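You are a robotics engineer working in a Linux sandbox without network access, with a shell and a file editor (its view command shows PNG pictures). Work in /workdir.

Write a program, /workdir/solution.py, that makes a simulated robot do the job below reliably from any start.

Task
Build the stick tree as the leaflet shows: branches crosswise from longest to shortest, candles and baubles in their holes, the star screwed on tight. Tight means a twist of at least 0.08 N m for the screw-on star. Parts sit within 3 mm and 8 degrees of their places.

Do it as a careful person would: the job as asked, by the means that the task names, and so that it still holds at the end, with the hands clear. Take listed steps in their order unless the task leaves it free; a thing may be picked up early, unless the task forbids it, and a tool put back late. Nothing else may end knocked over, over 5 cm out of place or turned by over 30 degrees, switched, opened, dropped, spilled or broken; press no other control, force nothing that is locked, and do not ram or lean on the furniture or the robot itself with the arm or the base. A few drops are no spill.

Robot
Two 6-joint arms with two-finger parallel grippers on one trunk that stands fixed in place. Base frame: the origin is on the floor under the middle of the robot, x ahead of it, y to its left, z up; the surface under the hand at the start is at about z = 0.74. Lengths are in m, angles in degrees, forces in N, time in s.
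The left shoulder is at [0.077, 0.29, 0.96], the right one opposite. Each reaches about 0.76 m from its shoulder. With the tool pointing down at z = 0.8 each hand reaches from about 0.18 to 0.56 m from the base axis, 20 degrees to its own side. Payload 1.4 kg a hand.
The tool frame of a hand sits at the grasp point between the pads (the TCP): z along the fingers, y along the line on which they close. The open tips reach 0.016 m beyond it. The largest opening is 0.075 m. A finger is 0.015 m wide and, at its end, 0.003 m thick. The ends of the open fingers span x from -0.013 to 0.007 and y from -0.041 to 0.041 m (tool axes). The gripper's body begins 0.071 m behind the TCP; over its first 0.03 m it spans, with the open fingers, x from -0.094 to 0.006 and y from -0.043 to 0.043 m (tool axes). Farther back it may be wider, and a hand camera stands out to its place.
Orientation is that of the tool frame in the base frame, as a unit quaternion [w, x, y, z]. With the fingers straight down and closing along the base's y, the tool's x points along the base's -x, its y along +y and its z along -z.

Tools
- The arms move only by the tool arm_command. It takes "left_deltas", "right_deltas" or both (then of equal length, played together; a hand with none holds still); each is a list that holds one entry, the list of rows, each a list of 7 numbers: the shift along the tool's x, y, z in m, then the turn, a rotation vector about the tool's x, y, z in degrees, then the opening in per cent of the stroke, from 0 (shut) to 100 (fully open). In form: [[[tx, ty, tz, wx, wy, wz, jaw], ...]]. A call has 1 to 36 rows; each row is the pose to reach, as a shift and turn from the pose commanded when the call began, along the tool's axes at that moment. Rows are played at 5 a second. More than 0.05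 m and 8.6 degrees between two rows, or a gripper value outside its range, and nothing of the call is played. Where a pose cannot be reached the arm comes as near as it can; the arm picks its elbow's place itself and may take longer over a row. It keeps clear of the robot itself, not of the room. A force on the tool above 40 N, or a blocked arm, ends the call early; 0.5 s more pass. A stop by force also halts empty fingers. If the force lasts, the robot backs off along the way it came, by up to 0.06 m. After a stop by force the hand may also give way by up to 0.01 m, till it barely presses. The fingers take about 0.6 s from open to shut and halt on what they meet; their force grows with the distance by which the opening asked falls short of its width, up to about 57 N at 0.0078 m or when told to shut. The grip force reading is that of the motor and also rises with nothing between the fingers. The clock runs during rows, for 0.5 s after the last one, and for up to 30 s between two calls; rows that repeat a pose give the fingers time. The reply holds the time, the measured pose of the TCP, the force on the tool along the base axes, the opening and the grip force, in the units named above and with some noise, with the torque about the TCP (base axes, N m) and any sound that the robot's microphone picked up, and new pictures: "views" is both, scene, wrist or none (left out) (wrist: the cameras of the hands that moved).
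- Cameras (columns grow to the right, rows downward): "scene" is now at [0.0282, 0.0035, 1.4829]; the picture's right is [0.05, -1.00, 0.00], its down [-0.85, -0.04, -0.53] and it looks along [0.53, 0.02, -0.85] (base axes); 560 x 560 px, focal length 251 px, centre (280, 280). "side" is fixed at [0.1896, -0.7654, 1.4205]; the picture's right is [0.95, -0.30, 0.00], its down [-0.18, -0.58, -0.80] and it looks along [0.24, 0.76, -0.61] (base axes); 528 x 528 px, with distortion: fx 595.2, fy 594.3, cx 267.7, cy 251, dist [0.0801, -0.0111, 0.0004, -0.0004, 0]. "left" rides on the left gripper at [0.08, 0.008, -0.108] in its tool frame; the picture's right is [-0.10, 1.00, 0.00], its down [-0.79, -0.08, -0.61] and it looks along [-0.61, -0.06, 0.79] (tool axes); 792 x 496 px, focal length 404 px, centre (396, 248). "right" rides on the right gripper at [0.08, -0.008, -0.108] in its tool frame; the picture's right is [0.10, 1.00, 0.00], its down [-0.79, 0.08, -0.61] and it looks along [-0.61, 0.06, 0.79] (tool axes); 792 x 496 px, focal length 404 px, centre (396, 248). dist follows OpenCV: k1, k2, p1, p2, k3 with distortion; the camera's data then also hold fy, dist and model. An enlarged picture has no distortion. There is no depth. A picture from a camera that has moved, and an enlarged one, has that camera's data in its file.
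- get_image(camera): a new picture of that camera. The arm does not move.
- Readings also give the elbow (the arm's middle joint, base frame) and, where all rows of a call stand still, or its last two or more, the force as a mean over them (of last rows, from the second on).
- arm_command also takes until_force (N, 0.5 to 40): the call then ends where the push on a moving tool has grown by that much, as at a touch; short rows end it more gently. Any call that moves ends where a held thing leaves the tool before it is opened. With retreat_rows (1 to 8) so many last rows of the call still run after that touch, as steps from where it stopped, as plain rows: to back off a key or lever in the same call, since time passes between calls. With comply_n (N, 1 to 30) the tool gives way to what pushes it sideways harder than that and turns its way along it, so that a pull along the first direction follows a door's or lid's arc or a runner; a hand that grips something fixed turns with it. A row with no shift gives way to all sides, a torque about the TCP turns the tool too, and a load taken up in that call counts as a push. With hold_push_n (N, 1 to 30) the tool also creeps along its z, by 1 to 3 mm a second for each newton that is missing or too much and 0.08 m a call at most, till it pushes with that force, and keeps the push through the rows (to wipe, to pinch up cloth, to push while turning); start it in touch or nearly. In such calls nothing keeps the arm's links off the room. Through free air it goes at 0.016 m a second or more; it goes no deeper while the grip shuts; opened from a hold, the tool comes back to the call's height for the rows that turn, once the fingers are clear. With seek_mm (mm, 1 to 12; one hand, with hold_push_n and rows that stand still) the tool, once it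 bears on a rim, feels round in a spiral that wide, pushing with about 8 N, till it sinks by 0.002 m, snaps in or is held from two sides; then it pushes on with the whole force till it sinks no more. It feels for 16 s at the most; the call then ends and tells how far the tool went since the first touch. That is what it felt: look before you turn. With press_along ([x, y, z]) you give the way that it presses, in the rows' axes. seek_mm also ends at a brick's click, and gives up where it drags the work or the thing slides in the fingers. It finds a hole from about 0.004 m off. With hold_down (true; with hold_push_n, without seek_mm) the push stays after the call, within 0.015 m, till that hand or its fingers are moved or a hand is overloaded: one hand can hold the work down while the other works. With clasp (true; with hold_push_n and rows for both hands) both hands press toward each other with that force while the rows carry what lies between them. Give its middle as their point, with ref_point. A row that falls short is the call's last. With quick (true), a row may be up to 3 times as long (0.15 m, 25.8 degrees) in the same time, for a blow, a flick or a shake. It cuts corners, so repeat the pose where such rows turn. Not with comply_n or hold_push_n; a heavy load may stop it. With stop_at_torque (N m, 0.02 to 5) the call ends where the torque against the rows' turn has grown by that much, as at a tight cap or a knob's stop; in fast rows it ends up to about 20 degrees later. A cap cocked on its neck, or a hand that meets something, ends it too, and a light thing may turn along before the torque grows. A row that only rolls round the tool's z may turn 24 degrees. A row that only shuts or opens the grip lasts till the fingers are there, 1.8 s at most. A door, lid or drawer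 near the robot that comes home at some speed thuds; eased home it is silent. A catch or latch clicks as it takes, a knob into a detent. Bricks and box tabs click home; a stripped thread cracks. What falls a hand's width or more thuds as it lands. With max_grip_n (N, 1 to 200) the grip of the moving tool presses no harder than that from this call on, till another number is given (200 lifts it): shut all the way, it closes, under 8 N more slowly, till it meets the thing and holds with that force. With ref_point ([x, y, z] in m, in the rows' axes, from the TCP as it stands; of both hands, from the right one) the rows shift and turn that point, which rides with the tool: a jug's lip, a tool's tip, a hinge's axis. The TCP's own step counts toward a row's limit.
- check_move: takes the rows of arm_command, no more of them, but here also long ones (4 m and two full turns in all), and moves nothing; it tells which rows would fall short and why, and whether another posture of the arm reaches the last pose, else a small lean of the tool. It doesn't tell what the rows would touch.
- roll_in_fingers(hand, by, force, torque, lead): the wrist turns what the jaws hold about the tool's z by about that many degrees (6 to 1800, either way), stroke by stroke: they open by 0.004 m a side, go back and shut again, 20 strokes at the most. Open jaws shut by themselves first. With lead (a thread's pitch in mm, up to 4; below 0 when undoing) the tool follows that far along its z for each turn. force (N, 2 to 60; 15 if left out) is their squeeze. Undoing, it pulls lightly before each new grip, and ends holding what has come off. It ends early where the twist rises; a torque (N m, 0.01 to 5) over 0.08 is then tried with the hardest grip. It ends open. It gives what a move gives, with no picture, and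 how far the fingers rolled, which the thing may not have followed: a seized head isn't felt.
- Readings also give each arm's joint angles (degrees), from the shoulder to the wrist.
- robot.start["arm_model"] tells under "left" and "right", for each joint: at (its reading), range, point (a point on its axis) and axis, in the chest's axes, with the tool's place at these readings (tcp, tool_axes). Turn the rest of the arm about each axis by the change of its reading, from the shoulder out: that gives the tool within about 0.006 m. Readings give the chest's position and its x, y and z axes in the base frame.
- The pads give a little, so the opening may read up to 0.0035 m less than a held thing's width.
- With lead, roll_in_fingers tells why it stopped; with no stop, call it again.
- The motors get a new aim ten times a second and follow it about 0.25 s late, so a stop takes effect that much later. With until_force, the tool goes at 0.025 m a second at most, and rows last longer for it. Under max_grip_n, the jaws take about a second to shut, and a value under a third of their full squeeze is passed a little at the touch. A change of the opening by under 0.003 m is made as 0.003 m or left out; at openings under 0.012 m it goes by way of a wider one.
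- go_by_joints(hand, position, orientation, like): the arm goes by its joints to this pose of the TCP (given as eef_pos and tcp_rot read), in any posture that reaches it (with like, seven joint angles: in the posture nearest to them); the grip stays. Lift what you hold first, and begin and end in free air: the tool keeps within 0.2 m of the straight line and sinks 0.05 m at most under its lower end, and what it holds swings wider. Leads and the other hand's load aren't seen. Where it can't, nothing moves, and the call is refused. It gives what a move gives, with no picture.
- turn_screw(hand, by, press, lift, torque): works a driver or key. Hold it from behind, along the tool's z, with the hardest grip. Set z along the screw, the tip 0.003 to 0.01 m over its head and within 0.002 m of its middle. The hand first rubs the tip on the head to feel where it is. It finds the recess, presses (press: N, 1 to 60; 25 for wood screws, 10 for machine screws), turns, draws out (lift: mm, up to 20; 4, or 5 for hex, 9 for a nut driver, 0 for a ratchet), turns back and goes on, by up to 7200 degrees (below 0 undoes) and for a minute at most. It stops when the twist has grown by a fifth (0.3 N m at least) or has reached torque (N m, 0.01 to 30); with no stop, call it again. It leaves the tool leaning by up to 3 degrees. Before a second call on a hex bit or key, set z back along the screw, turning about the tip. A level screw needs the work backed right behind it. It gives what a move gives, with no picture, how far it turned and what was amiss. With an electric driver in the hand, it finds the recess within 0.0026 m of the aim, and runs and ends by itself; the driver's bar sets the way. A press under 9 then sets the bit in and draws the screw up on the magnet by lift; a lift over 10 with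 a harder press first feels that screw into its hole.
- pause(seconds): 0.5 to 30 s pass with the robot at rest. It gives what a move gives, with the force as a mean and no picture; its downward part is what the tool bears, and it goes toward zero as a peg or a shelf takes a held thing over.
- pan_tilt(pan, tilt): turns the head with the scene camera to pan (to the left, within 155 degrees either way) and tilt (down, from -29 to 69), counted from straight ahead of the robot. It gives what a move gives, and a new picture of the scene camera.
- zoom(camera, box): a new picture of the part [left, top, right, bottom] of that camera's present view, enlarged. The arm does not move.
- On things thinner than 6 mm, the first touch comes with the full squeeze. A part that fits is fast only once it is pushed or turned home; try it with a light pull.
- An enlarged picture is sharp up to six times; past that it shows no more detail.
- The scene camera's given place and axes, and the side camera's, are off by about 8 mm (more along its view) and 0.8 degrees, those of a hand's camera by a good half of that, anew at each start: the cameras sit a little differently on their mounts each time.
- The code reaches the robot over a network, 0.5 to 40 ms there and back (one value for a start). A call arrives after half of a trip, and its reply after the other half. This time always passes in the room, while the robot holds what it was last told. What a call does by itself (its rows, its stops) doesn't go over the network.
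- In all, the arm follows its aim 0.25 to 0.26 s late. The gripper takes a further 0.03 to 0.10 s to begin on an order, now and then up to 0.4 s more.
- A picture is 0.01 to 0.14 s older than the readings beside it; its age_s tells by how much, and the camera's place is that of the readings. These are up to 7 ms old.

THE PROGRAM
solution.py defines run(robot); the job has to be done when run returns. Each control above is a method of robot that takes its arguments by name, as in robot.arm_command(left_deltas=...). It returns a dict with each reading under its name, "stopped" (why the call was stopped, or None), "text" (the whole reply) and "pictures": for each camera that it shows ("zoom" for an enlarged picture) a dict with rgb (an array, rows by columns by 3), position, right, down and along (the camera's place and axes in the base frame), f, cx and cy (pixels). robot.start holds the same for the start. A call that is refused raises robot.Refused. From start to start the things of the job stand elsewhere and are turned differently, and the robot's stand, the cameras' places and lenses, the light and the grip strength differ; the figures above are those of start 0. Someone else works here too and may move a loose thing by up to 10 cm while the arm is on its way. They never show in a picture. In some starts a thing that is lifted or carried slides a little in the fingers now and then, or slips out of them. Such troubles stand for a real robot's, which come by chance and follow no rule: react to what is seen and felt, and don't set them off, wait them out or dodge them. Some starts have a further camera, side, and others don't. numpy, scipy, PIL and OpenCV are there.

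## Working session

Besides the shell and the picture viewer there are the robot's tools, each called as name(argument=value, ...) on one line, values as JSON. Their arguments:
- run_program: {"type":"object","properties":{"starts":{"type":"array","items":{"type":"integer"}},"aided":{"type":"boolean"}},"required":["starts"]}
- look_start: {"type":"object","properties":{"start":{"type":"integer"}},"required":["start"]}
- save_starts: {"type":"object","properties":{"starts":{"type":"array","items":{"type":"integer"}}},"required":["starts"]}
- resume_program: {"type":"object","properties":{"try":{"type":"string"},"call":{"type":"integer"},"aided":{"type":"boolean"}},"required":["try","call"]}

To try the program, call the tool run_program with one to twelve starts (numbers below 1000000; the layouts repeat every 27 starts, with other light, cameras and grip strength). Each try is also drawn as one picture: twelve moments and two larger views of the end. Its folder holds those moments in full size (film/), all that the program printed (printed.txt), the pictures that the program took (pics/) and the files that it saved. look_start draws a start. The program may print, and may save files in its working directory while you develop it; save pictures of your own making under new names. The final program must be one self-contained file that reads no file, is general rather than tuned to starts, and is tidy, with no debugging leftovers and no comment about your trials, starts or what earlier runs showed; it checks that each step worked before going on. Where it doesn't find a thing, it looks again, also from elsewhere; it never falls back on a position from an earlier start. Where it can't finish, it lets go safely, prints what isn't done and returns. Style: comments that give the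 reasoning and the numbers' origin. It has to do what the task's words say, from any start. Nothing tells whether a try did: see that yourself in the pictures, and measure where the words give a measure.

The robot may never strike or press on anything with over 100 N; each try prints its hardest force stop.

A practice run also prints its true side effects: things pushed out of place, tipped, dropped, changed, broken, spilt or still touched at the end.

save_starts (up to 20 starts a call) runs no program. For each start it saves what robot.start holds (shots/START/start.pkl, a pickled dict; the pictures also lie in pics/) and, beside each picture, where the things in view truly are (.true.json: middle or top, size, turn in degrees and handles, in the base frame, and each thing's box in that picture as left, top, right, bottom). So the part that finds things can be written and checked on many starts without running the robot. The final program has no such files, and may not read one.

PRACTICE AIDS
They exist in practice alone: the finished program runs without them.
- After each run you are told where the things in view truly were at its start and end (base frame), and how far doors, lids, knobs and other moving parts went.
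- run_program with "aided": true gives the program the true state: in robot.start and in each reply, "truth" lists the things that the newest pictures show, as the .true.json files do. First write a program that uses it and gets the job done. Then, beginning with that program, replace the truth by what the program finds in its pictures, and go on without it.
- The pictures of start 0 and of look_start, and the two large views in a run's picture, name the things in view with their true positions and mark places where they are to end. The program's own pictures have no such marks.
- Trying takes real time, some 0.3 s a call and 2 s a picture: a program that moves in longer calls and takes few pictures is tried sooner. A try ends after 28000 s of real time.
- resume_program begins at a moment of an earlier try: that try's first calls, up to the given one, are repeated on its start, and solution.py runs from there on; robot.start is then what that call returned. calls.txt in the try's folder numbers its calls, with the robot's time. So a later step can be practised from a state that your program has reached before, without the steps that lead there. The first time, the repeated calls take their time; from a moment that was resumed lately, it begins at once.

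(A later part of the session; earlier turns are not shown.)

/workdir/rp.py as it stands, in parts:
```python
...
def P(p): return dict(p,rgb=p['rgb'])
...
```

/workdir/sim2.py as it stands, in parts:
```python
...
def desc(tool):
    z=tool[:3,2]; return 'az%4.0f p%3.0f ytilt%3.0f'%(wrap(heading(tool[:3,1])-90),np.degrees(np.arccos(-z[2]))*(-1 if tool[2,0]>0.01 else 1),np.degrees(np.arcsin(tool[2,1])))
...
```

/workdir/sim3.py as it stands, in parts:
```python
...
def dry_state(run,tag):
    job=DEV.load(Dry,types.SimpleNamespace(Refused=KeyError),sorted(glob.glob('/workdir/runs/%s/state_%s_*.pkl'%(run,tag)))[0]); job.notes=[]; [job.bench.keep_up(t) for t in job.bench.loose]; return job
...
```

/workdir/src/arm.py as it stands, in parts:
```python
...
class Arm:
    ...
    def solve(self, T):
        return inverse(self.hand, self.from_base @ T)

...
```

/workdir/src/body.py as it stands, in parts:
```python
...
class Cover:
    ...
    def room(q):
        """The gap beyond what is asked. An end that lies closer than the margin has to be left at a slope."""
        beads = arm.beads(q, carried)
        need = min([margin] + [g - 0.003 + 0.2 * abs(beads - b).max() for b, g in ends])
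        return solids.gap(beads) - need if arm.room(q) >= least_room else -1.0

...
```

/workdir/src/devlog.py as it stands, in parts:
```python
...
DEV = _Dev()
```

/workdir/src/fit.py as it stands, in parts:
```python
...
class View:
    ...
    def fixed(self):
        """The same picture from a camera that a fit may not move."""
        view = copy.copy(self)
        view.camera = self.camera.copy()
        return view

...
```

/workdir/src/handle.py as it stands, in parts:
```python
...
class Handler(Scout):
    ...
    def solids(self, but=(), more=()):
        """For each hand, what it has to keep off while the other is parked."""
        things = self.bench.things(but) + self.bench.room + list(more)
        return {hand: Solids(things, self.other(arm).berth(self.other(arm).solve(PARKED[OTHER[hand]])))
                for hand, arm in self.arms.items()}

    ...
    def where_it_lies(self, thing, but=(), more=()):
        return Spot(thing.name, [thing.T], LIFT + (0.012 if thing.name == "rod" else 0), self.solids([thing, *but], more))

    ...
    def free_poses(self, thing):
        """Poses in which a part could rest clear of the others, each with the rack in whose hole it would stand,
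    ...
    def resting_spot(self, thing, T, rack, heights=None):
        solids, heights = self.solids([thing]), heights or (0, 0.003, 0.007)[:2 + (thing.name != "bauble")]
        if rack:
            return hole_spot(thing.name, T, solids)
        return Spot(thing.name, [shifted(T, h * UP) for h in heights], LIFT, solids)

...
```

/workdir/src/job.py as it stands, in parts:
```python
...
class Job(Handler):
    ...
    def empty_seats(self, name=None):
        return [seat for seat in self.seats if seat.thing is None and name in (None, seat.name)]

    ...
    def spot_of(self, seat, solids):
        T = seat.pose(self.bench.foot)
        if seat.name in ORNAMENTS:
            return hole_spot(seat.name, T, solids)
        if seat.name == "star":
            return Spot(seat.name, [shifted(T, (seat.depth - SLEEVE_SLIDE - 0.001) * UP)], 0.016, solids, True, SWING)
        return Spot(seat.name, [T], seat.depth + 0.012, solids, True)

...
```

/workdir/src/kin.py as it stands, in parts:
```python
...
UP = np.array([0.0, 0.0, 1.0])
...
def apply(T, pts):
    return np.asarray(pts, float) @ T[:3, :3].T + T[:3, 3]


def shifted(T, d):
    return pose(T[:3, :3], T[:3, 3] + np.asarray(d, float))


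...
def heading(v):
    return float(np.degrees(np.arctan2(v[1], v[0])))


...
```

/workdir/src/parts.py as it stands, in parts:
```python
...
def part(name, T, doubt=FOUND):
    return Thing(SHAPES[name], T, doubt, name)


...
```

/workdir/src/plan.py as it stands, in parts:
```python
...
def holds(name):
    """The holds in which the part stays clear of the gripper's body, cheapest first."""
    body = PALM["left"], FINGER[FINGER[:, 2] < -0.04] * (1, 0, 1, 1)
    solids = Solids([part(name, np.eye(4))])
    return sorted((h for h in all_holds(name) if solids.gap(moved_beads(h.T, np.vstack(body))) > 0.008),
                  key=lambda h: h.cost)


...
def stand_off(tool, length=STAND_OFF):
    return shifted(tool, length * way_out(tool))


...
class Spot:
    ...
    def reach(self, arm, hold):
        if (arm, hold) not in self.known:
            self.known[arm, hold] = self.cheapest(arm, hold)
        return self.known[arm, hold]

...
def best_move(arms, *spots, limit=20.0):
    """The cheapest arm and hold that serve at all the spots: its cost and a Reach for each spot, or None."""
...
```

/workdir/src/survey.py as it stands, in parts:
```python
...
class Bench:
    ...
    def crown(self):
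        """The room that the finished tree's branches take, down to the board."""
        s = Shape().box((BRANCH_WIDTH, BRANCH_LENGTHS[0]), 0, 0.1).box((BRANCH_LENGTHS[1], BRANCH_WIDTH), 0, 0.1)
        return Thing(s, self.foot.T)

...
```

```bash
cd /workdir && cat sim3.py; cat rp.py | head -40; ls runs/040_start121/*.pkl; grep -n -E "TROUBLE|shift|fetch|put down|endangered" runs/040_start121/dev.txt | cut -c1-170 | tail -32 | head -16; grep -n -E "TROUBLE|shift|fetch|put down|endangered|carried" runs/040_start148/dev.txt | cut -c1-170 | head -30
```

```text
"""sim3.py TAG RUN... : dry planner from saved states"""
from sim2 import *
def dry_state(run,tag):
    job=DEV.load(Dry,types.SimpleNamespace(Refused=KeyError),sorted(glob.glob('/workdir/runs/%s/state_%s_*.pkl'%(run,tag)))[0]); job.notes=[]; [job.bench.keep_up(t) for t in job.bench.loose]; return job
if __name__=='__main__':
  DEV.out=io.StringIO()
  for run in sys.argv[2:]:
    job=dry_state(run,sys.argv[1]); t0=time.time()
    try:
        while job.empty_seats():
            name=job.empty_seats()[0].name
            if not any(t.name==name for t in job.bench.loose): job.notes.append('none'); job.take_in(job.empty_seats()[0],part(name,np.eye(4)),job.empty_seats()[0].pose(job.bench.foot)); continue
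            job.make_room(); job.fill(*job.fetch(job.empty_seats(name)))
        res='ok'
    except Trouble as t: res='FAIL %s'%t
    print(run,res,' '.join(job.notes),'%.0f s'%(time.time()-t0),flush=True)
"""replay helpers: a fake robot that answers picture calls from a log"""
from dv import *
import types
load_src('head','kin','shapes','fit','parts','body','survey','eye','arm','rig','plan','scout','handle','job','devlog',g=globals())
DEV.out=sys.stdout
def P(p): return dict(p,rgb=p['rgb'])
def zooms(L,n):
    Z=[]
    for e in [x for x in L if x[0]<=n and x[1]!='note'][::-1]:
        if e[1]=='zoom': Z.insert(0,P(e[3]['pictures']['zoom']))
        elif Z: break
    return stitched(Z)
def state(run,tag):
    return DEV.load(Job,None,sorted(glob.glob('/workdir/runs/%s*/state_%s_*.pkl'%(run,tag)))[0])
runs/040_start121/log00.pkl
runs/040_start121/log01.pkl
runs/040_start121/log02.pkl
runs/040_start121/log03.pkl
runs/040_start121/state_awake_44.pkl
runs/040_start121/state_end_1924.pkl
runs/040_start121/state_n10_1301.pkl
runs/040_start121/state_n11_1335.pkl
runs/040_start121/state_n12_1364.pkl
runs/040_start121/state_n13_1389.pkl
runs/040_start121/state_n14_1451.pkl
runs/040_start121/state_n15_1484.pkl
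runs/040_start121/state_n16_1514.pkl
runs/040_start121/state_n17_1568.pkl
runs/040_start121/state_n18_1640.pkl
runs/040_start121/state_n18_1861.pkl
runs/040_start121/state_n1_141.pkl
runs/040_start121/state_n2_1062.pkl
runs/040_start121/state_n3_1092.pkl
runs/040_start121/state_n4_1122.pkl
runs/040_start121/state_n5_1153.pkl
runs/040_start121/state_n6_1182.pkl
runs/040_start121/state_n7_1211.pkl
runs/040_start121/state_n8_1243.pkl
runs/040_start121/state_n9_1270.pkl
800:[890] shift branch 1 left [0.343 0.405 0.759] [0.362 0.378 0.759] 
816:[910] put down branch 1 score 1.00 off 0.0031 0.5 
817:[910] shift bauble left [0.337 0.278 0.749] [0.507 0.3   0.751] rack
838:[935] put down bauble score 1.00 off 0.0034 0.2 rack
839:[935] shift star left [0.28  0.267 0.758] [0.306 0.236 0.757] 
855:[956] put down star score 0.97 off 0.0021 2.7 
856:[956] shift branch 4 left [0.391 0.328 0.759] [0.452 0.204 0.759] 
872:[977] put down branch 4 score 1.00 off 0.0007 0.4 
873:[977] TROUBLE the branch 1 stays out of reach
879:[986] shift branch 1 left [0.364 0.379 0.759] [0.35  0.354 0.759] 
894:[1005] put down branch 1 score 0.95 off 0.0031 1.0 
895:[1005] shift branch 1 left [0.353 0.354 0.761] [0.376 0.371 0.759] 
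912:[1026] put down branch 1 score 0.99 off 0.0037 0.8 
913:[1026] fetch branch 1 1 left cost 4.5 play 0.004 hold [-54.   0.   7.] [ 0.67  0.   -0.74]
946:[1062] fetch branch 2 2 right cost 4.4 play 0.008 hold [-65.   0.  16.] [ 0.57  0.   -0.82]
973:[1092] fetch branch 3 3 left cost 4.0 play 0.004 hold [-54.   0.   7.] [ 0.67  0.   -0.74]
46:[46] endangered branch 8 [ 0.28  -0.001  0.759] True
47:[46] shift branch 8 left [ 0.28  -0.001  0.759] [0.323 0.184 0.759] 
62:[61] carried branch 8 score 0.98 slid 0.0012 0.4 cost 1.0 play 0.008 hands 2
63:[66] put down branch 8 score 1.00 off 0.0021 0.2 
64:[66] endangered branch 2 [ 0.466 -0.116  0.759] True
65:[66] shift branch 2 right [ 0.466 -0.116  0.759] [ 0.289 -0.285  0.759] 
80:[81] carried branch 2 score 0.99 slid 0.0001 0.5 cost 1.2 play 0.008 hands 2
81:[86] put down branch 2 score 1.00 off 0.0022 0.3 
82:[86] endangered star [0.539 0.047 0.757] True
83:[86] shift star right [0.539 0.047 0.757] [0.269 0.321 0.757] 
99:[103] carried star score 0.93 slid 0.0020 0.4 cost 3.0 play 0.008 hands 2
100:[108] put down star score 0.94 off 0.0039 2.8 
101:[108] fetch rod 0 left cost 4.4 play 0.008 hold [-11.   0. 101.] [ 0.97  0.   -0.26]
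116:[123] carried rod score 0.88 slid 0.0013 0.3 cost 1.6 play 0.008 hands 2
126:[136] shift branch 1 left [0.364 0.385 0.759] [ 0.484 -0.162  0.759] 
138:[146] TROUBLE the branch 1 sits badly in the fingers
144:[155] TROUBLE there is no place for the branch 1
155:[173] carried branch 1 score 0.91 slid 0.0003 0.3 cost 0.9 play 0.008 hands 2
156:[178] put down branch 1 score 1.00 off 0.0015 0.5 
158:[178] shift branch 1 left [0.387 0.378 0.759] [0.395 0.37  0.759] 
173:[195] carried branch 1 score 0.88 slid 0.0004 1.3 cost 0.9 play 0.008 hands 2
174:[200] put down branch 1 score 1.00 off 0.0040 0.6 
175:[200] fetch branch 1 1 left cost 4.8 play 0.004 hold [-40.   0.   6.] [ 0.77  0.   -0.64]
191:[217] carried branch 1 score 0.96 slid 0.0008 2.0 cost 1.4 play 0.008 hands 2
203:[232] fetch branch 2 2 left cost 4.1 play 0.008 hold [-54.   0.   7.] [ 0.67  0.   -0.74]
218:[247] carried branch 2 score 0.88 slid 0.0004 5.4 cost 1.4 play 0.008 hands 2
223:[253] carried branch 2 score 0.92 slid 0.0003 0.3 cost 7.2 play 0.008 hands 2
234:[267] fetch branch 3 3 left cost 4.0 play 0.004 hold [-54.   0.   7.] [ 0.67  0.   -0.74]
249:[282] carried branch 3 score 0.97 slid 0.0011 0.4 cost 1.3 play 0.008 hands 2
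260:[296] fetch branch 4 4 left cost 4.7 play 0.008 hold [-39.   0.  15.] [ 0.67  0.   -0.74]
```

```bash
cd /workdir && cat sim2.py; cat > t150.py <<'E'
from sim3 import *
DEV.out=io.StringIO()
def topview(job,marks=(),out='tmp/a.png'):
    S=900; im=np.full((int(0.75*S),int(1.3*S),3),230,np.uint8)
    px=lambda P: np.column_stack([(0.65-P[:,1])*S,(0.8-P[:,0])*S]).astype(np.int32)
    for t,c in [(t,(200,180,140)) for t in job.bench.fixed[3:]]+[(t,(90,60,30)) for t in job.bench.fixed[:3]]+[(job.bench.crown(),(200,220,200)),(job.bench.foot,(200,0,0))]+[(t,(0,140,0) if 'branch' in t.name else (220,30,30) if t.name=='bauble' else (240,220,0)) for t in job.bench.loose+job.bench.built]:
        for C in t.shape.corners: cv2.fillConvexPoly(im,cv2.convexHull(px(apply(t.T,C))),c)
    for t,c in marks:
        cv2.polylines(im,[cv2.convexHull(px(apply(t.T,np.vstack(t.shape.corners))))],True,c,1)
    cv2.imwrite(out,im[...,::-1])
if __name__=='__main__':
    job=dry_state('040_start121','n1'); arms=job.arms.values()
    t=[t for t in job.bench.loose if t.name=='branch 1'][0]; print(t.p,heading(t.T[:,0]))
    seat=job.empty_seats()[0]; goal=job.spot_of(seat,job.solids([t])); here=job.where_it_lies(t)
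    for h in holds(t.name):
        for a in arms:
            g=goal.reach(a,h)
            if g: r=here.reach(a,h); print(a.hand,(h.T[:3,3]*1000).round(),h.T[:3,2].round(2),'%.1f goal %.1f'%(h.cost,g.cost),r and r.cost)
    t0=time.time(); P=list(job.free_poses(t)); print(len(P),time.time()-t0)
    marks=[]
    for T,_ in P[:150]:
        now=best_move(arms,here,job.resting_spot(t,T,None)); later=best_move(arms,goal,job.where_it_lies(part(t.name,T),[t]))
        marks.append((part(t.name,T),(0,0,255) if now and later else (255,128,0) if later else (100,100,100)))
    topview(job,marks)
E
export OMP_NUM_THREADS=1; python t150.py | cut -c1-100 | tail -50
```

```text
"""offline: the planning logic alone, on the saved layouts"""
from rp import *
import time, io
def layout(s,rng):
    T={}
    for c in ('scene','left','right','side'):
        try: d=json.load(open(f'shots/{s}/pics/000_{c}.true.json'))
        except: continue
        for t in d['things']: T[(t['name'],tuple(t['centre']))]=t
    T=list(T.values()); rod=[t for t in T if 'rod' in t['name']][0]
    F=pose(None,np.array([*rod['centre'][:2],0.749])-[0.125,0.075,0]); b=Bench(F); b.room.append(leaflet_card(F@{**pickle.load(open('tmp/cards.pkl','rb')),23:pose(None,(.25,.2,-.009)),25:pose(None,(.24,.2,-.009))}[s%27]))
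    b.loose.append(part('rod',b.fixed[0].T.copy()))
    for i in (0,1,6,7): b.loose.append(part('candle',b.rack_holes()[i][1]))
    for t in T:
        c=np.array(t['centre'])
        if 'branch' in t['name']:
            k=int(np.argmin(abs(np.array(BRANCH_LENGTHS)-t['size'][0]))); R=rot_z(t['yaw'])
            if t['tilt']>1: R=max((R@rot(np.radians(t['tilt'])*np.array([np.cos(a),np.sin(a),0])) for a in np.radians(np.arange(0,360,3))),key=lambda R:Solids([b.fixed[3],b.room[0]]).gap(moved_beads(pose(R,c),SHAPES['branch %d'%(k+1)].beads)))
            b.loose.append(part('branch %d'%(k+1),pose(R,c)))
        if 'bauble' in t['name']:
            R,h=resting('bauble') if t['tilt']>30 else (np.eye(3),0)
            R=rot_z(rng.uniform(0,360))@R; p=c-R[:,2]*0.0155; p[2]=b.floor(c)+h
            b.loose.append(part('bauble',pose(R,p)))
    for name in b.missing(KIT): b.loose.append(scatter(b,name,rng,name=='bauble'))
    return b
def scatter(b,name,rng,stand=False,near=None):
    while True:
        R,h=(np.eye(3),0) if stand else resting(name)
        R=rot_z(rng.uniform(0,360))@R
        p=b.frame[:3,3]+(rng.uniform(-.17,.18),rng.uniform(-.4,.4),0) if near is None else near+(*rng.uniform(-.07,.07,2),0)
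        p[2]=b.floor(p)+h
        t=part(name,pose(R,p-R@SHAPES[name].bounds[0]*(1,1,0))); B=moved_beads(t.T,t.shape.beads)
        if len({b.floor(x) for x in B[:,:3]})==1 and 0.23<p[0]<0.58 and Solids([x for x in b.things() if x.name!='board']).gap(B)>0.01: return t
class Dry(Job):
    def __init__(s,start,bench):
        s.robot=types.SimpleNamespace(start=start,Refused=KeyError); Job.__init__(s,s.robot); s.bench=bench; s.notes=[]
    def pick(s,thing,reach):
        s.bench.loose.remove(thing); reach.arm.held=thing; reach.arm.grip=inv(reach.hold.T); reach.arm.opening=reach.hold.width-0.001
    def put_down(s,arm,T,rack):
        t=arm.held; r=s.resting_spot(t,T,rack).cheapest(arm,s.present_hold(arm),MEASURED); assert r
        arm.held=None; t.T=r.T if not rack else pose(r.T[:3,:3],T[:3,3]); t.T=pose(t.T[:3,:3],T[:3,3]); s.bench.loose.append(t); s.notes.append('mv:'+t.name.replace('branch ','b')+('R' if rack else ''))
    def fill(s,arm,seat):
        r=s.spot_of(seat,s.solids()).cheapest(arm,s.present_hold(arm),MEASURED); assert r
        if r.cost>4: s.notes.append('%d:%.0f'%(s.seats.index(seat),r.cost))
        t,arm.held=arm.held,None; s.take_in(seat,t,seat.pose(s.bench.foot))
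def dry(s,seed,mess=0):
    rng=np.random.default_rng(seed); job=Dry(pickle.load(open(f'shots/{s}/start.pkl','rb')),layout(s,rng)); t0=time.time(); worst=0
    try:
        while job.empty_seats():
            t1=time.time(); name=job.empty_seats()[0].name
            if rng.random()<mess and name!='rod':
                t=[t for t in job.bench.loose if t.name==name][0]; job.bench.loose.remove(t)
                job.bench.loose.append(scatter(job.bench,name,rng,near=t.p.copy())); job.notes.append('!'+name.replace('branch ','b'))
            job.make_room(); job.fill(*job.fetch(job.empty_seats(name))); worst=max(worst,time.time()-t1)
        res='ok'
    except Trouble as t:
        res='FAIL %s %s'%(t,[(x.p-job.bench.foot.p).round(3).tolist()+[round(heading(x.T[:,2] if x.T[2,2]<.8 else x.T[:,0]))] for x in job.bench.loose if x.name==name]); pickle.dump((s,job.bench.frame,[(x.name,x.T) for x in job.bench.loose],[x.thing is not None for x in job.seats]),open('tmp/fail_%d_%d.pkl'%(s,seed),'wb'))
    print(s,job.bench.foot.p[:2].round(2),res,' '.join(job.notes),'%.0f s (%.0f)'%(time.time()-t0,worst),flush=True)
if __name__=='__main__':
    DEV.out=io.StringIO()
    for s in eval(sys.argv[1]): dry(s,s+int(sys.argv[2]),float(sys.argv[3]))
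def failed(s,seed):
    s,frame,loose,filled=pickle.load(open('tmp/fail_%d_%d.pkl'%(s,seed),'rb'))
    job=Dry(pickle.load(open(f'shots/{s}/start.pkl','rb')),Bench(frame)); job.bench.loose=[part(n,T) for n,T in loose]
    for seat,f in zip(job.seats,filled):
        if f: job.take_in(seat,part(seat.name,seat.pose(job.bench.foot)),seat.pose(job.bench.foot))
    return job
def desc(tool):
    z=tool[:3,2]; return 'az%4.0f p%3.0f ytilt%3.0f'%(wrap(heading(tool[:3,1])-90),np.degrees(np.arccos(-z[2]))*(-1 if tool[2,0]>0.01 else 1),np.degrees(np.arcsin(tool[2,1])))
def why(job,spot,n=6):
    """least tight options, with the bead that is tightest"""
    R=[]
    for hold in holds(spot.name):
        for arm in job.arms.values():
            for T,rank in spot.poses:
                tool=T@hold.T
                if tool[2,2]>0.2: continue
                qs=[arm.solve(x) for x in (tool,stand_off(tool),shifted(tool,spot.lift*UP))]; room=min(map(arm.room,qs))
                if room<-2: continue
                carried=hand_beads(arm.hand,hold.width+0.0012); worst=None
                    B=arm.beads(q,carried); t=arm.tool(q); need=np.minimum(0.0008+0.035*np.linalg.norm(B[:,:3]-t[:3,3],axis=1),0.01); g=spot.solids[arm.hand].gaps(B); i=np.argmin(g/need)
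                    if worst is None or g[i]/need[i]<worst[0]: worst=(g[i]/need[i],k,g[i],(apply(inv(t),B[i,:3])*1000).round(),B[i,:3].round(3))
                R.append((min(worst[0],room/6),arm.hand,desc(tool),'room %.0f'%room,'hc %.1f rank %d'%(hold.cost,rank),(hold.T[:3,3]*1000).round(),'g/need %.2f at%d gap %.4f'%worst[:3],worst[3],worst[4],np.degrees(qs[int(np.argmin([arm.room(q) for q in qs]))]).round()))
    for r in sorted(R,key=lambda r:-r[0])[:n]: print('  ',*r[1:])
left [-80.   0.   6.] [ 0.77  0.   -0.64] 1.1 goal 1.2 None
right [-80.   0.   6.] [ 0.77  0.   -0.64] 1.1 goal 1.2 None
left [-91.   0.   9.] [ 0.47  0.   -0.88] 1.2 goal 1.3 None
right [-91.   0.   9.] [ 0.47  0.   -0.88] 1.2 goal 1.2 None
left [-77.   0.   9.] [ 0.37  0.   -0.93] 1.2 goal 3.0 None
right [-77.   0.   9.] [ 0.37  0.   -0.93] 1.2 goal 3.3 None
left [-93.   0.   6.] [ 0.77  0.   -0.64] 1.3 goal 1.2 None
right [-93.   0.   6.] [ 0.77  0.   -0.64] 1.3 goal 1.2 None
left [-90.   0.   9.] [ 0.37  0.   -0.93] 1.4 goal 1.8 None
right [-90.   0.   9.] [ 0.37  0.   -0.93] 1.4 goal 1.4 None
left [-53.   0.  16.] [ 0.57  0.   -0.82] 1.9 goal 3.0 None
left [-54.   0.  15.] [ 0.67  0.   -0.74] 1.9 goal 1.3 None
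right [-54.   0.  15.] [ 0.67  0.   -0.74] 1.9 goal 1.3 None
left [-40.   0.  14.] [ 0.77  0.   -0.64] 2.0 goal 1.4 None
right [-40.   0.  14.] [ 0.77  0.   -0.64] 2.0 goal 1.4 None
left [-65.   0.  16.] [ 0.57  0.   -0.82] 2.1 goal 1.4 None
right [-65.   0.  16.] [ 0.57  0.   -0.82] 2.1 goal 1.3 None
left [-66.   0.  15.] [ 0.67  0.   -0.74] 2.1 goal 1.2 None
right [-66.   0.  15.] [ 0.67  0.   -0.74] 2.1 goal 1.1 None
left [-55.   0.  14.] [ 0.77  0.   -0.64] 2.2 goal 1.2 None
right [-55.   0.  14.] [ 0.77  0.   -0.64] 2.2 goal 1.2 None
left [-78.   0.  16.] [ 0.57  0.   -0.82] 2.3 goal 1.2 None
right [-78.   0.  16.] [ 0.57  0.   -0.82] 2.3 goal 1.1 None
left [-79.   0.  15.] [ 0.67  0.   -0.74] 2.3 goal 1.1 None
right [-79.   0.  15.] [ 0.67  0.   -0.74] 2.3 goal 1.1 None
left [-65.   0.  17.] [ 0.47  0.   -0.88] 2.3 goal 4.2 None
left [-67.   0.  14.] [ 0.77  0.   -0.64] 2.4 goal 1.2 None
right [-67.   0.  14.] [ 0.77  0.   -0.64] 2.4 goal 1.2 None
left [-91.   0.  16.] [ 0.57  0.   -0.82] 2.5 goal 1.2 None
right [-91.   0.  16.] [ 0.57  0.   -0.82] 2.5 goal 1.1 None
left [-92.   0.  15.] [ 0.67  0.   -0.74] 2.5 goal 1.2 None
right [-92.   0.  15.] [ 0.67  0.   -0.74] 2.5 goal 1.1 None
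left [-78.   0.  17.] [ 0.47  0.   -0.88] 2.5 goal 1.5 None
right [-78.   0.  17.] [ 0.47  0.   -0.88] 2.5 goal 1.3 None
left [-80.   0.  14.] [ 0.77  0.   -0.64] 2.6 goal 1.2 None
right [-80.   0.  14.] [ 0.77  0.   -0.64] 2.6 goal 1.2 None
left [-91.   0.  17.] [ 0.47  0.   -0.88] 2.7 goal 1.4 None
right [-91.   0.  17.] [ 0.47  0.   -0.88] 2.7 goal 1.2 None
left [-77.   0.  17.] [ 0.37  0.   -0.93] 2.7 goal 3.4 None
right [-77.   0.  17.] [ 0.37  0.   -0.93] 2.7 goal 3.4 None
left [-93.   0.  14.] [ 0.77  0.   -0.64] 2.8 goal 1.2 None
right [-93.   0.  14.] [ 0.77  0.   -0.64] 2.8 goal 1.2 None
left [-90.   0.  17.] [ 0.37  0.   -0.93] 2.9 goal 2.1 None
right [-90.   0.  17.] [ 0.37  0.   -0.93] 2.9 goal 1.4 None
right [-90.   0.  17.] [ 0.26  0.   -0.97] 3.1 goal 3.3 None
left [63.  0. 11.] [-0.5   0.   -0.87] 3.6 goal 1.6 None
right [63.  0. 11.] [-0.5   0.   -0.87] 3.6 goal 1.8 None
left [63.  0. 19.] [-0.5   0.   -0.87] 5.1 goal 1.6 None
right [63.  0. 19.] [-0.5   0.   -0.87] 5.1 goal 1.8 None
0 0.46967124938964844
```

View /workdir/tmp/a.png

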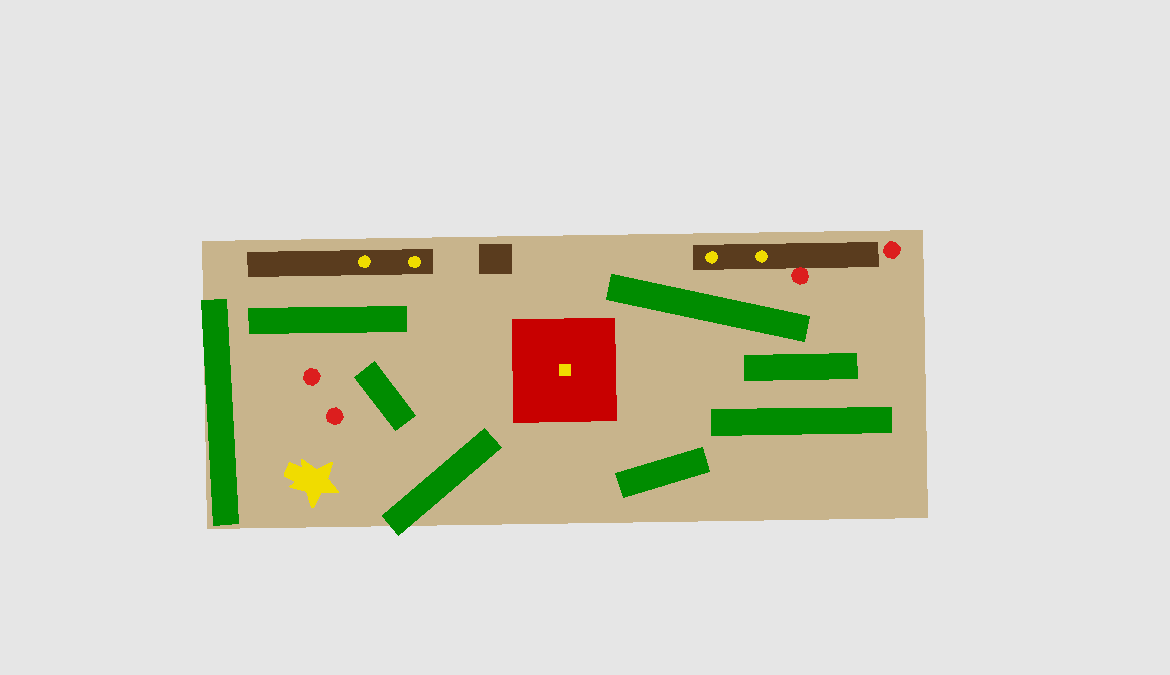

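```bash
cd /workdir && cat > t151.py <<'E'
from t150 import *
job=dry_state('040_start121','n1'); arms=job.arms.values()
t=[t for t in job.bench.loose if t.name=='branch 1'][0]; print(t.p,heading(t.T[:,0]))
seat=job.empty_seats()[0]; goal=job.spot_of(seat,job.solids([t])); here=job.where_it_lies(t); a=job.arms['left']
print(np.degrees(LIMITS).round() if 'LIMITS' in globals() else '')
for h in holds(t.name):
    if h.cost<1.5 and goal.reach(a,h) or here.reach(a,h) and h.steady and h.cost<3:
        s=''
        for T,_ in here.poses:
            tool=T@h.T; qs=[a.solve(x) for x in (tool,stand_off(tool),shifted(tool,here.lift*UP))]
            k=int(np.argmin([a.room(q) for q in qs])); s+=' | %s room %s %s'%(desc(tool),[round(a.room(q)) for q in qs],None if qs[k] is None else np.degrees(qs[k]).round())
        print((h.T[:3,3]*1000).round(),bool(goal.reach(a,h)),bool(here.reach(a,h)),s)
E
export OMP_NUM_THREADS=1; python t151.py | cut -c1-220 | head -34; sed -n '/def surroundings/,/^def [a-q]/p' src/parts.py
```

```text
[0.3419 0.4056 0.7589] 3.2133837946057264

[-15.   0.   8.] False True  | az   3 p 35 ytilt  0 room [22, 10, 23] [ 21.  -0. -63. -96. -10. -15.] | az-177 p 35 ytilt -0 room [-52, -53, -52] [ 13.  46.   7.  -5.   6. 172.]
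[-53.   0.   8.] True False  | az   3 p 35 ytilt  0 room [-9, -16, -8] [ 24.  -9. -71. -95. -12. -18.] | az-177 p 35 ytilt -0 room [-53, -53, -53] [ 12.  55.  23.   3.   5. 173.]
[-54.   0.   7.] True False  | az   3 p 42 ytilt  0 room [-14, -22, -14] [  27.  -12.  -78. -105.  -16.  -19.] | az-177 p 42 ytilt -0 room [-54, -54, -54] [ 11.  65.  38.  15.   6. 174.]
[-25.   0.   9.] False True  | az   3 p 28 ytilt  0 room [20, 16, 22] [ 20.   1. -58. -86.  -8. -15.] | az-177 p 28 ytilt -0 room [-51, -52, -51] [ 13.  41.  -0. -13.   5. 171.]
[-40.   0.   6.] True False  | az   3 p 50 ytilt  0 room [-3, -21, -2] [  28.   -6.  -83. -124.  -19.  -17.] | az-177 p 50 ytilt -0 room [-55, -55, -55] [ 11.  73.  49.  26.   7. 175.]
[-3.  0.  8.] False True  | az   3 p 35 ytilt  0 room [26, 22, 28] [ 20.   2. -61. -97. -10. -14.] | az-177 p 35 ytilt -0 room [-52, -52, -52] [ 13.  44.   2.  -7.   6. 172.]
[-65.   0.   8.] True False  | az   3 p 35 ytilt  0 room [-21, -16, -20] [  24.    6.  -74. -113.  -12.  -18.] | az-177 p 35 ytilt -0 room [-53, -53, -53] [ 12.  58.  29.   6.   5. 173.]
[-4.  0.  7.] False True  | az   3 p 42 ytilt  0 room [20, 13, 21] [  21.    0.  -68. -109.  -12.  -14.] | az-177 p 42 ytilt -0 room [-53, -54, -53] [ 12.  52.  13.   3.   7. 173.]
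[-15.   0.   9.] False True  | az   3 p 28 ytilt  0 room [30, 25, 32] [ 19.   3. -56. -86.  -7. -14.] | az-177 p 28 ytilt -0 room [-51, -51, -51] [ 13.  39.  -3. -15.   5. 171.]
[-37.   0.   9.] False True  | az   3 p 22 ytilt  0 room [15, 24, 23] [ 19.  14. -56. -91.  -6. -15.] | az-177 p 22 ytilt -0 room [-51, -51, -51] [ 13.  37.  -4. -20.   4. 170.]
[-66.   0.   7.] True False  | az   3 p 42 ytilt  0 room [-22, -22, -22] [  26.    9.  -80. -129.  -15.  -18.] | az-177 p 42 ytilt -0 room [-54, -54, -54] [ 11.  69.  47.  20.   6. 174.]
[-24.   0.   9.] False True  | az   3 p 22 ytilt  0 room [28, 33, 35] [ 18.  16. -53. -90.  -5. -14.] | az-177 p 22 ytilt -0 room [-50, -51, -50] [ 14.  35.  -9. -22.   4. 170.]
[-55.   0.   6.] True False  | az   3 p 50 ytilt  0 room [-18, -22, -17] [  31.  -10.  -86. -122.  -21.  -19.] | az-177 p 50 ytilt -0 room [-55, -90, -55] None
[-78.   0.   8.] True False  | az   3 p 35 ytilt  0 room [-22, -16, -22] [  26.    4.  -77. -114.  -13.  -19.] | az-177 p 35 ytilt -0 room [-53, -54, -53] [ 11.  62.  37.   9.   5. 173.]
[-3.  0.  9.] False True  | az   3 p 28 ytilt  0 room [34, 34, 36] [ 18.  17. -54. -98.  -7. -13.] | az-177 p 28 ytilt -0 room [-51, -51, -51] [ 14.  37.  -7. -16.   5. 170.]
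[-14.   0.   9.] False True  | az   3 p 22 ytilt  0 room [37, 38, 39] [ 17.  18. -50. -89.  -5. -14.] | az-177 p 22 ytilt -0 room [-50, -50, -50] [ 14.  33. -12. -23.   4. 170.]
[-79.   0.   7.] True False  | az   3 p 42 ytilt  0 room [-22, -22, -22] [  28.    7.  -83. -129.  -17.  -20.] | az-177 p 42 ytilt -0 room [-54, -55, -54] [ 11.  77.  63.  27.   6. 174.]
[-65.   0.   9.] True False  | az   3 p 28 ytilt  0 room [-13, 2, -5] [  22.    7.  -67. -101.   -9.  -17.] | az-177 p 28 ytilt -0 room [-52, -52, -52] [ 12.  49.  15.  -6.   5. 172.]
[-37.   0.   9.] False True  | az   3 p 15 ytilt  0 room [27, 41, 41] [ 17.  18. -48. -80.  -4. -14.] | az-177 p 15 ytilt -0 room [-50, -50, -50] [ 14.  31. -14. -30.   3. 169.]
[-67.   0.   6.] True False  | az   3 p 50 ytilt  0 room [-22, -22, -22] [  30.   19.  -86. -152.  -20.  -18.] | az-177 p 50 ytilt -0 room [-55, -90, -55] None
[-24.   0.   9.] False True  | az   3 p 15 ytilt  0 room [40, 44, 44] [ 17.  20. -45. -79.  -3. -14.] | az-177 p 15 ytilt -0 room [-49, -49, -49] [ 14.  28. -18. -32.   3. 169.]
[22.  0.  8.] False True  | az   3 p 35 ytilt  0 room [32, 32, 34] [ 18.   7. -56. -96.  -9. -13.] | az-177 p 35 ytilt -0 room [-51, -52, -51] [ 14.  39.  -6. -11.   6. 171.]
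[21.  0.  7.] False True  | az   3 p 42 ytilt  0 room [26, 24, 27] [  19.    5.  -63. -109.  -11.  -13.] | az-177 p 42 ytilt -0 room [-53, -53, -53] [ 13.  47.   3.  -2.   7. 172.]
[-91.   0.   8.] True False  | az   3 p 35 ytilt  0 room [-22, -16, -22] [  27.    2.  -79. -113.  -14.  -21.] | az-177 p 35 ytilt -0 room [-54, -54, -54] [ 11.  67.  46.  14.   5. 173.]
[-2.  0.  9.] False True  | az   3 p 22 ytilt  0 room [40, 41, 42] [ 17.  19. -47. -88.  -5. -13.] | az-177 p 22 ytilt -0 room [-50, -50, -50] [ 14.  31. -15. -24.   5. 169.]
[-92.   0.   7.] True False  | az   3 p 42 ytilt  0 room [-22, -22, -22] [  30.    5.  -85. -129.  -18.  -22.] | az-177 p 42 ytilt -0 room [-55, -90, -55] None
[-78.   0.   9.] True False  | az   3 p 28 ytilt  0 room [-22, 2, -8] [  23.    5.  -70. -101.   -9.  -18.] | az-177 p 28 ytilt -0 room [-52, -53, -52] [ 12.  52.  21.  -4.   4. 172.]
[-14.   0.   9.] False True  | az   3 p 15 ytilt  0 room [45, 46, 47] [ 16.  21. -43. -79.  -3. -13.] | az-177 p 15 ytilt -0 room [-49, -49, -49] [ 15.  27. -21. -33.   3. 168.]
[-52.   0.   9.] False True  | az   3 p 15 ytilt  0 room [13, 36, 30] [ 18.  15. -52. -82.  -4. -15.] | az-177 p 15 ytilt -0 room [-50, -50, -50] [ 14.  33. -10. -28.   3. 170.]
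[-80.   0.   6.] True False  | az   3 p 50 ytilt  0 room [-22, -22, -22] [  32.   19.  -89. -154.  -22.  -20.] | az-177 p 50 ytilt -0 room [-90, -90, -90] None
[22.  0.  9.] False True  | az   3 p 28 ytilt  0 room [40, 40, 41] [ 16.  21. -48. -96.  -6. -12.] | az-177 p 28 ytilt -0 room [-50, -50, -50] [ 14.  32. -15. -20.   6. 170.]
[-91.   0.   9.] True False  | az   3 p 28 ytilt  0 room [-22, 2, -8] [  25.    3.  -73. -102.  -10.  -20.] | az-177 p 28 ytilt -0 room [-53, -53, -53] [ 12.  56.  27.  -1.   4. 172.]
def surroundings(frame):
    """What the arms have to keep off besides the kit: the table, the peg, the tray and the walls."""
    s = Shape().box((1.2, 3.0), -0.3, -BOARD_HEIGHT, (0.385, 0)).post(0.006, -0.003, 0.009, (0.123, -0.075))
    s.box((0.13, 0.11), -0.02, 0.02, (0.25, -0.185))
    s.box((0.2, 3.0), 0, 1.0, (0.57, 0)).box((3.0, 0.2), -0.5, 1.0, (0, 0.75))
    return Thing(s, frame, name="room")


def leaflet_card(T):
```

```bash
cd /workdir && sed -n '/^class Arm/,$p' src/arm.py | head -120; cat runs/038_start120/pics/664_left.json; grep -n -E "fetch bauble|pick bauble|TROUBLE|saved" runs/040_start120/dev.txt | tail -26 | cut -c1-130; grep -n "def afresh" -A8 src/*.py; grep -n -E "^(NUDGED|SEATED|TOUCHED|SLID|FOUND_|UPRIGHT|GRIPPED|DRIFT)" src/*.py
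```

```text
class Arm:
    """One arm: its motors' angles, and the model that tells from them where the hand truly is."""

    def __init__(self, hand, start):
        self.hand = hand
        self.read = read_angles(start, hand)
        self.aim, self.adrift = self.read.copy(), True  # the commanded angles, and whether they are only roughly known
        self.lash = np.zeros(6)  # -1 to 1: the side of its backlash at which each joint lies
        self.lag, self.lag_doubt = LAG_MEAN.copy(), np.diag(LAG_SPREAD ** 2)
        self.opening = self.jaw = FULL_OPENING  # as measured and as commanded
        self.camera_mount = self.told_mount = inv(read_pose(start, hand)) @ told_pose(start["pictures"][hand])
        self.model, self.doubt = MODEL_MEAN.copy(), MODEL_DOUBT
        self.shoulder = np.array([SHOULDER_X, SIDE[hand] * SHOULDER_Y, SHOULDER_Z])
        self.body_margin = 0.006  # the robot keeps its commands 5 mm off its body
        self.held = self.grip = None  # a part in the fingers, and its pose in the tool's frame
        self.adopt()

    def adopt(self):
        frame, mount = self.model[FRAME], self.model[MOUNT]
        self.base = shifted(turned(np.eye(4), frame[3:], self.shoulder), frame[:3])
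        self.from_base = inv(self.base)
        self.mount = self.camera_mount @ pose(rot(mount[3:]), mount[:3])

    def shares(self, read):
        """Each joint's share of the model's BASE terms, and its change with them."""
        J = jacobian(self.hand, read)
        rates = np.linalg.solve(J.T @ J + 0.005 ** 2 * np.eye(6), J.T @ spread_at(forward(self.hand, read)[:3, 3] - self.shoulder))
        shares = rates @ self.model[BASE]
        most = abs(shares).argmax()
        if abs(shares[most]) < MOST_SHARE:
            return shares, rates
        scale = MOST_SHARE / abs(shares[most])
        return scale * shares, scale * (rates - np.outer(shares, rates[most]) / shares[most])

    def error(self, read, lash=0.0):
        return (self.model[OFFSET] + self.model[SAG] * weight_on_joints(self.hand, read) + self.model[LASH] * lash
                + self.model[LOCAL] + self.shares(read)[0])

    @property
    def q(self):
        """The true joint angles; all plans are made in these."""
        return self.read + self.error(self.read, self.lash)

    def motors(self, q, rounds=5):
        read = q - self.model[OFFSET]
        for _ in range(rounds):
            read = q - self.error(read)
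        return read

    def lag_terms(self, going, q, step):
        weight, speed = weight_on_joints(self.hand, q), np.minimum(np.degrees(abs(step)), 3)
        terms = going, going * abs(weight), going * speed, 1, weight, going > 0, going < 0
        return np.hstack([np.diag(term * np.ones(6)) for term in terms])

    def lead(self, going, q, step=0.0):
        """How far the command has to lead each joint to move it down (-1) or up (1), or to let it rest (0)."""
        lead = self.lag_terms(going, q, step) @ self.lag
        if self.held:
            T, points, axes = chain(self.hand, q)
            centre = apply(T @ self.grip, self.held.shape.bounds[0])
            lead += 9.81 * DENSITY * self.held.shape.volume * cross(axes, centre - points)[:, 2] / STIFFNESS
        return lead

    def scatter(self, q):
        """The covariance with which the joints' commands land."""
        spread = np.linalg.pinv(jacobian(self.hand, q), 0.01) * SCATTER
        return spread @ spread.T + np.radians(0.05) ** 2 * np.eye(6)

    def learn_lag(self, going, way, step):
        """A Kalman step from where the joints came to rest after a way through free air, `way` radians long."""
        keep = np.ones(len(self.lag))
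        keep[NEARBY] = math.exp(-0.03 - way)
        self.lag *= keep
        self.lag_doubt = np.outer(keep, keep) * self.lag_doubt + np.diag((1 - keep ** 2) * LAG_SPREAD ** 2)
        q, moving = self.read, going != 0
        H = self.lag_terms(going, q, step)[moving]
        news = (self.aim - self.read - self.lead(going, q, step))[moving]
        spread = H @ self.lag_doubt @ H.T + self.scatter(q)[np.ix_(moving, moving)]
        if news @ np.linalg.solve(spread, news) < 40:  # else the hand has met something
            gain = self.lag_doubt @ H.T @ np.linalg.inv(spread)
            self.lag, self.lag_doubt = self.lag + gain @ news, self.lag_doubt - gain @ H @ self.lag_doubt

    def tool(self, q=None):
        return self.base @ forward(self.hand, self.q if q is None else q)

    def solve(self, T):
        return inverse(self.hand, self.from_base @ T)

    def solve_near(self, T, point=(0, 0, 0)):
        """At the end of the arm's reach the tool leans about one of its points; each degree gains up to 3 mm."""
        axis = unit(cross(T[:3, 2], T[:3, 3] - self.shoulder))
        for lean in np.radians(np.arange(0, 4.1, 0.5)):
            q = self.solve(turned(T, lean * axis, apply(T, point)))
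            if q is not None and min(elbow_bend(q), elbow_bend(self.motors(q, 1))) > 15:
                break
        return q

    def spare(self, read):
        """How much closer (m) to the robot's body the hand may be commanded."""
        return gap_to_body(moved_beads(forward(self.hand, read), hand_beads(self.hand, 0.035))) - self.body_margin

    def room(self, q):
        """Degrees left to the nearest joint limit, or like figures for the robot's body: its last 8 mm count as 4 to 3."""
        if q is None:
            return -90.0
        room = room_in_joints(q - self.model[OFFSET])
        if room > -5 and (room < 15 or forward(self.hand, q)[0, 3] < BODY_CORNER[0] + 0.22):
            read = self.motors(q, 1)
            spare = 1000 * self.spare(read)
            room = min(room_in_joints(read), elbow_bend(q) - 12, max(spare - 4, 3 + spare / 8), 3 + spare)
        return room

    def carried(self, opening=None, held=True):
        """The beads of the hand, and of what it holds, in the tool's frame."""
        beads = hand_beads(self.hand, self.opening if opening is None else opening)
        return np.vstack([beads, moved_beads(self.grip, self.held.shape.beads)]) if held and self.held else beads

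    def beads(self, q=None, carried=None):
        return moved_beads(self.base, arm_beads(self.hand, self.q if q is None else q,
                                                self.carried() if carried is None else carried))
{"position": [0.2836, -0.0974, 0.9229], "right": [-0.2102, 0.9736, 0.0889], "down": [-0.2641, -0.144, 0.9537], "along": [0.9414, 0.177, 0.2873], "f": 404.4, "cx": 396.0, "cy": 248.0, "age_s": 0.035}376:[416] saved n9 416
408:[448] saved n10 448
430:[473] saved n11 473
452:[497] saved n12 497
475:[522] saved n13 522
476:[522] fetch bauble 13 right cost 9.1 play 0.008 hold [-8. -0. 31.] [ 0.64  0.   -0.77]
479:[525] pick bauble score 0.87 seen 25 moved 0.0009 4.0 up 1.00
480:[527] pick bauble score 0.84 seen 25 moved 0.0007 1.7 up 1.00
510:[558] saved n14 558
511:[558] fetch bauble 14 left cost 2.6 play 0.008 hold [-8.  0. 29.] [ 0.64  0.   -0.77]
514:[561] pick bauble score 0.89 seen 28 moved 0.0011 4.4 up 1.00
515:[563] pick bauble score 0.96 seen 31 moved 0.0007 1.8 up 1.00
534:[584] saved n15 584
535:[584] fetch bauble 16 right cost 4.1 play 0.008 hold [-9.  0. 30.] [ 0.77  0.   -0.64]
538:[587] pick bauble score 0.94 seen 17 moved 0.0017 2.7 up 1.00
539:[589] pick bauble score 1.00 seen 18 moved 0.0003 1.3 up 1.00
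565:[617] saved n16 617
569:[620] pick bauble score 1.00 seen 17 moved 0.0019 4.8 up 1.00
570:[622] pick bauble score 0.80 seen 20 moved 0.0003 0.4 up 1.00
582:[636] fetch bauble 15 left cost 2.4 play 0.008 hold [-8.  0. 29.] [ 0.64  0.   -0.77]
585:[639] pick bauble score 0.91 seen 27 moved 0.0012 4.6 up 1.00
586:[641] pick bauble score 0.90 seen 30 moved 0.0009 2.6 up 1.00
604:[661] saved n17 661
654:[723] saved n18 723
726:[963] saved n18 963
776:[1023] saved end 1023
src/parts.py:109:def afresh(thing):
src/parts.py-110-    """The doubt of a part that is measured anew. One camera hardly tells how a slim thing leans toward it."""
src/parts.py-111-    if thing.name not in ("rod", *ORNAMENTS):
src/parts.py-112-        return FOUND
src/parts.py-113-    return FOUND_STANDING if thing.T[2, 2] > 0.99 else FOUND_LYING
src/parts.py-114-
src/parts.py-115-
src/parts.py-116-LYING = rot([0, np.pi / 2, 0])  # lays a part's upright direction along x
src/parts.py-117-
src/parts.py:95:FOUND_LYING = ((0.01, 0.01, 0.0015), (3, 3, 10))
src/parts.py:96:FOUND_STANDING = ((0.01, 0.01, 0.0015), (0.6, 0.6, 10))
src/parts.py:97:SEATED = ((0.001, 0.001, 0.0005), (1, 1, 2))
src/parts.py:98:NUDGED = (0.001, 1)
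src/parts.py:99:TOUCHED = ((0.002, 0.002, 0.001), (1.5, 1.5, 2.5))  # the play in the holes lets the parts of the tree shift so far
src/parts.py:100:DRIFT = (0.0003, 0.3)  # added after each look, so that old pictures fade
src/parts.py:102:SLID = ((0.002, 0.002, 0.0001), (0.02, 0.02, 1.5))  # the foot, once the tree has been touched
src/rig.py:5:GRIPPED = ((0.0015, 0.0005, 0.0015), (1, 2, 1))
src/rig.py:6:SLIDING = ((0.005, 0.0005, 0.005), (1.5, 5, 1.5))
```

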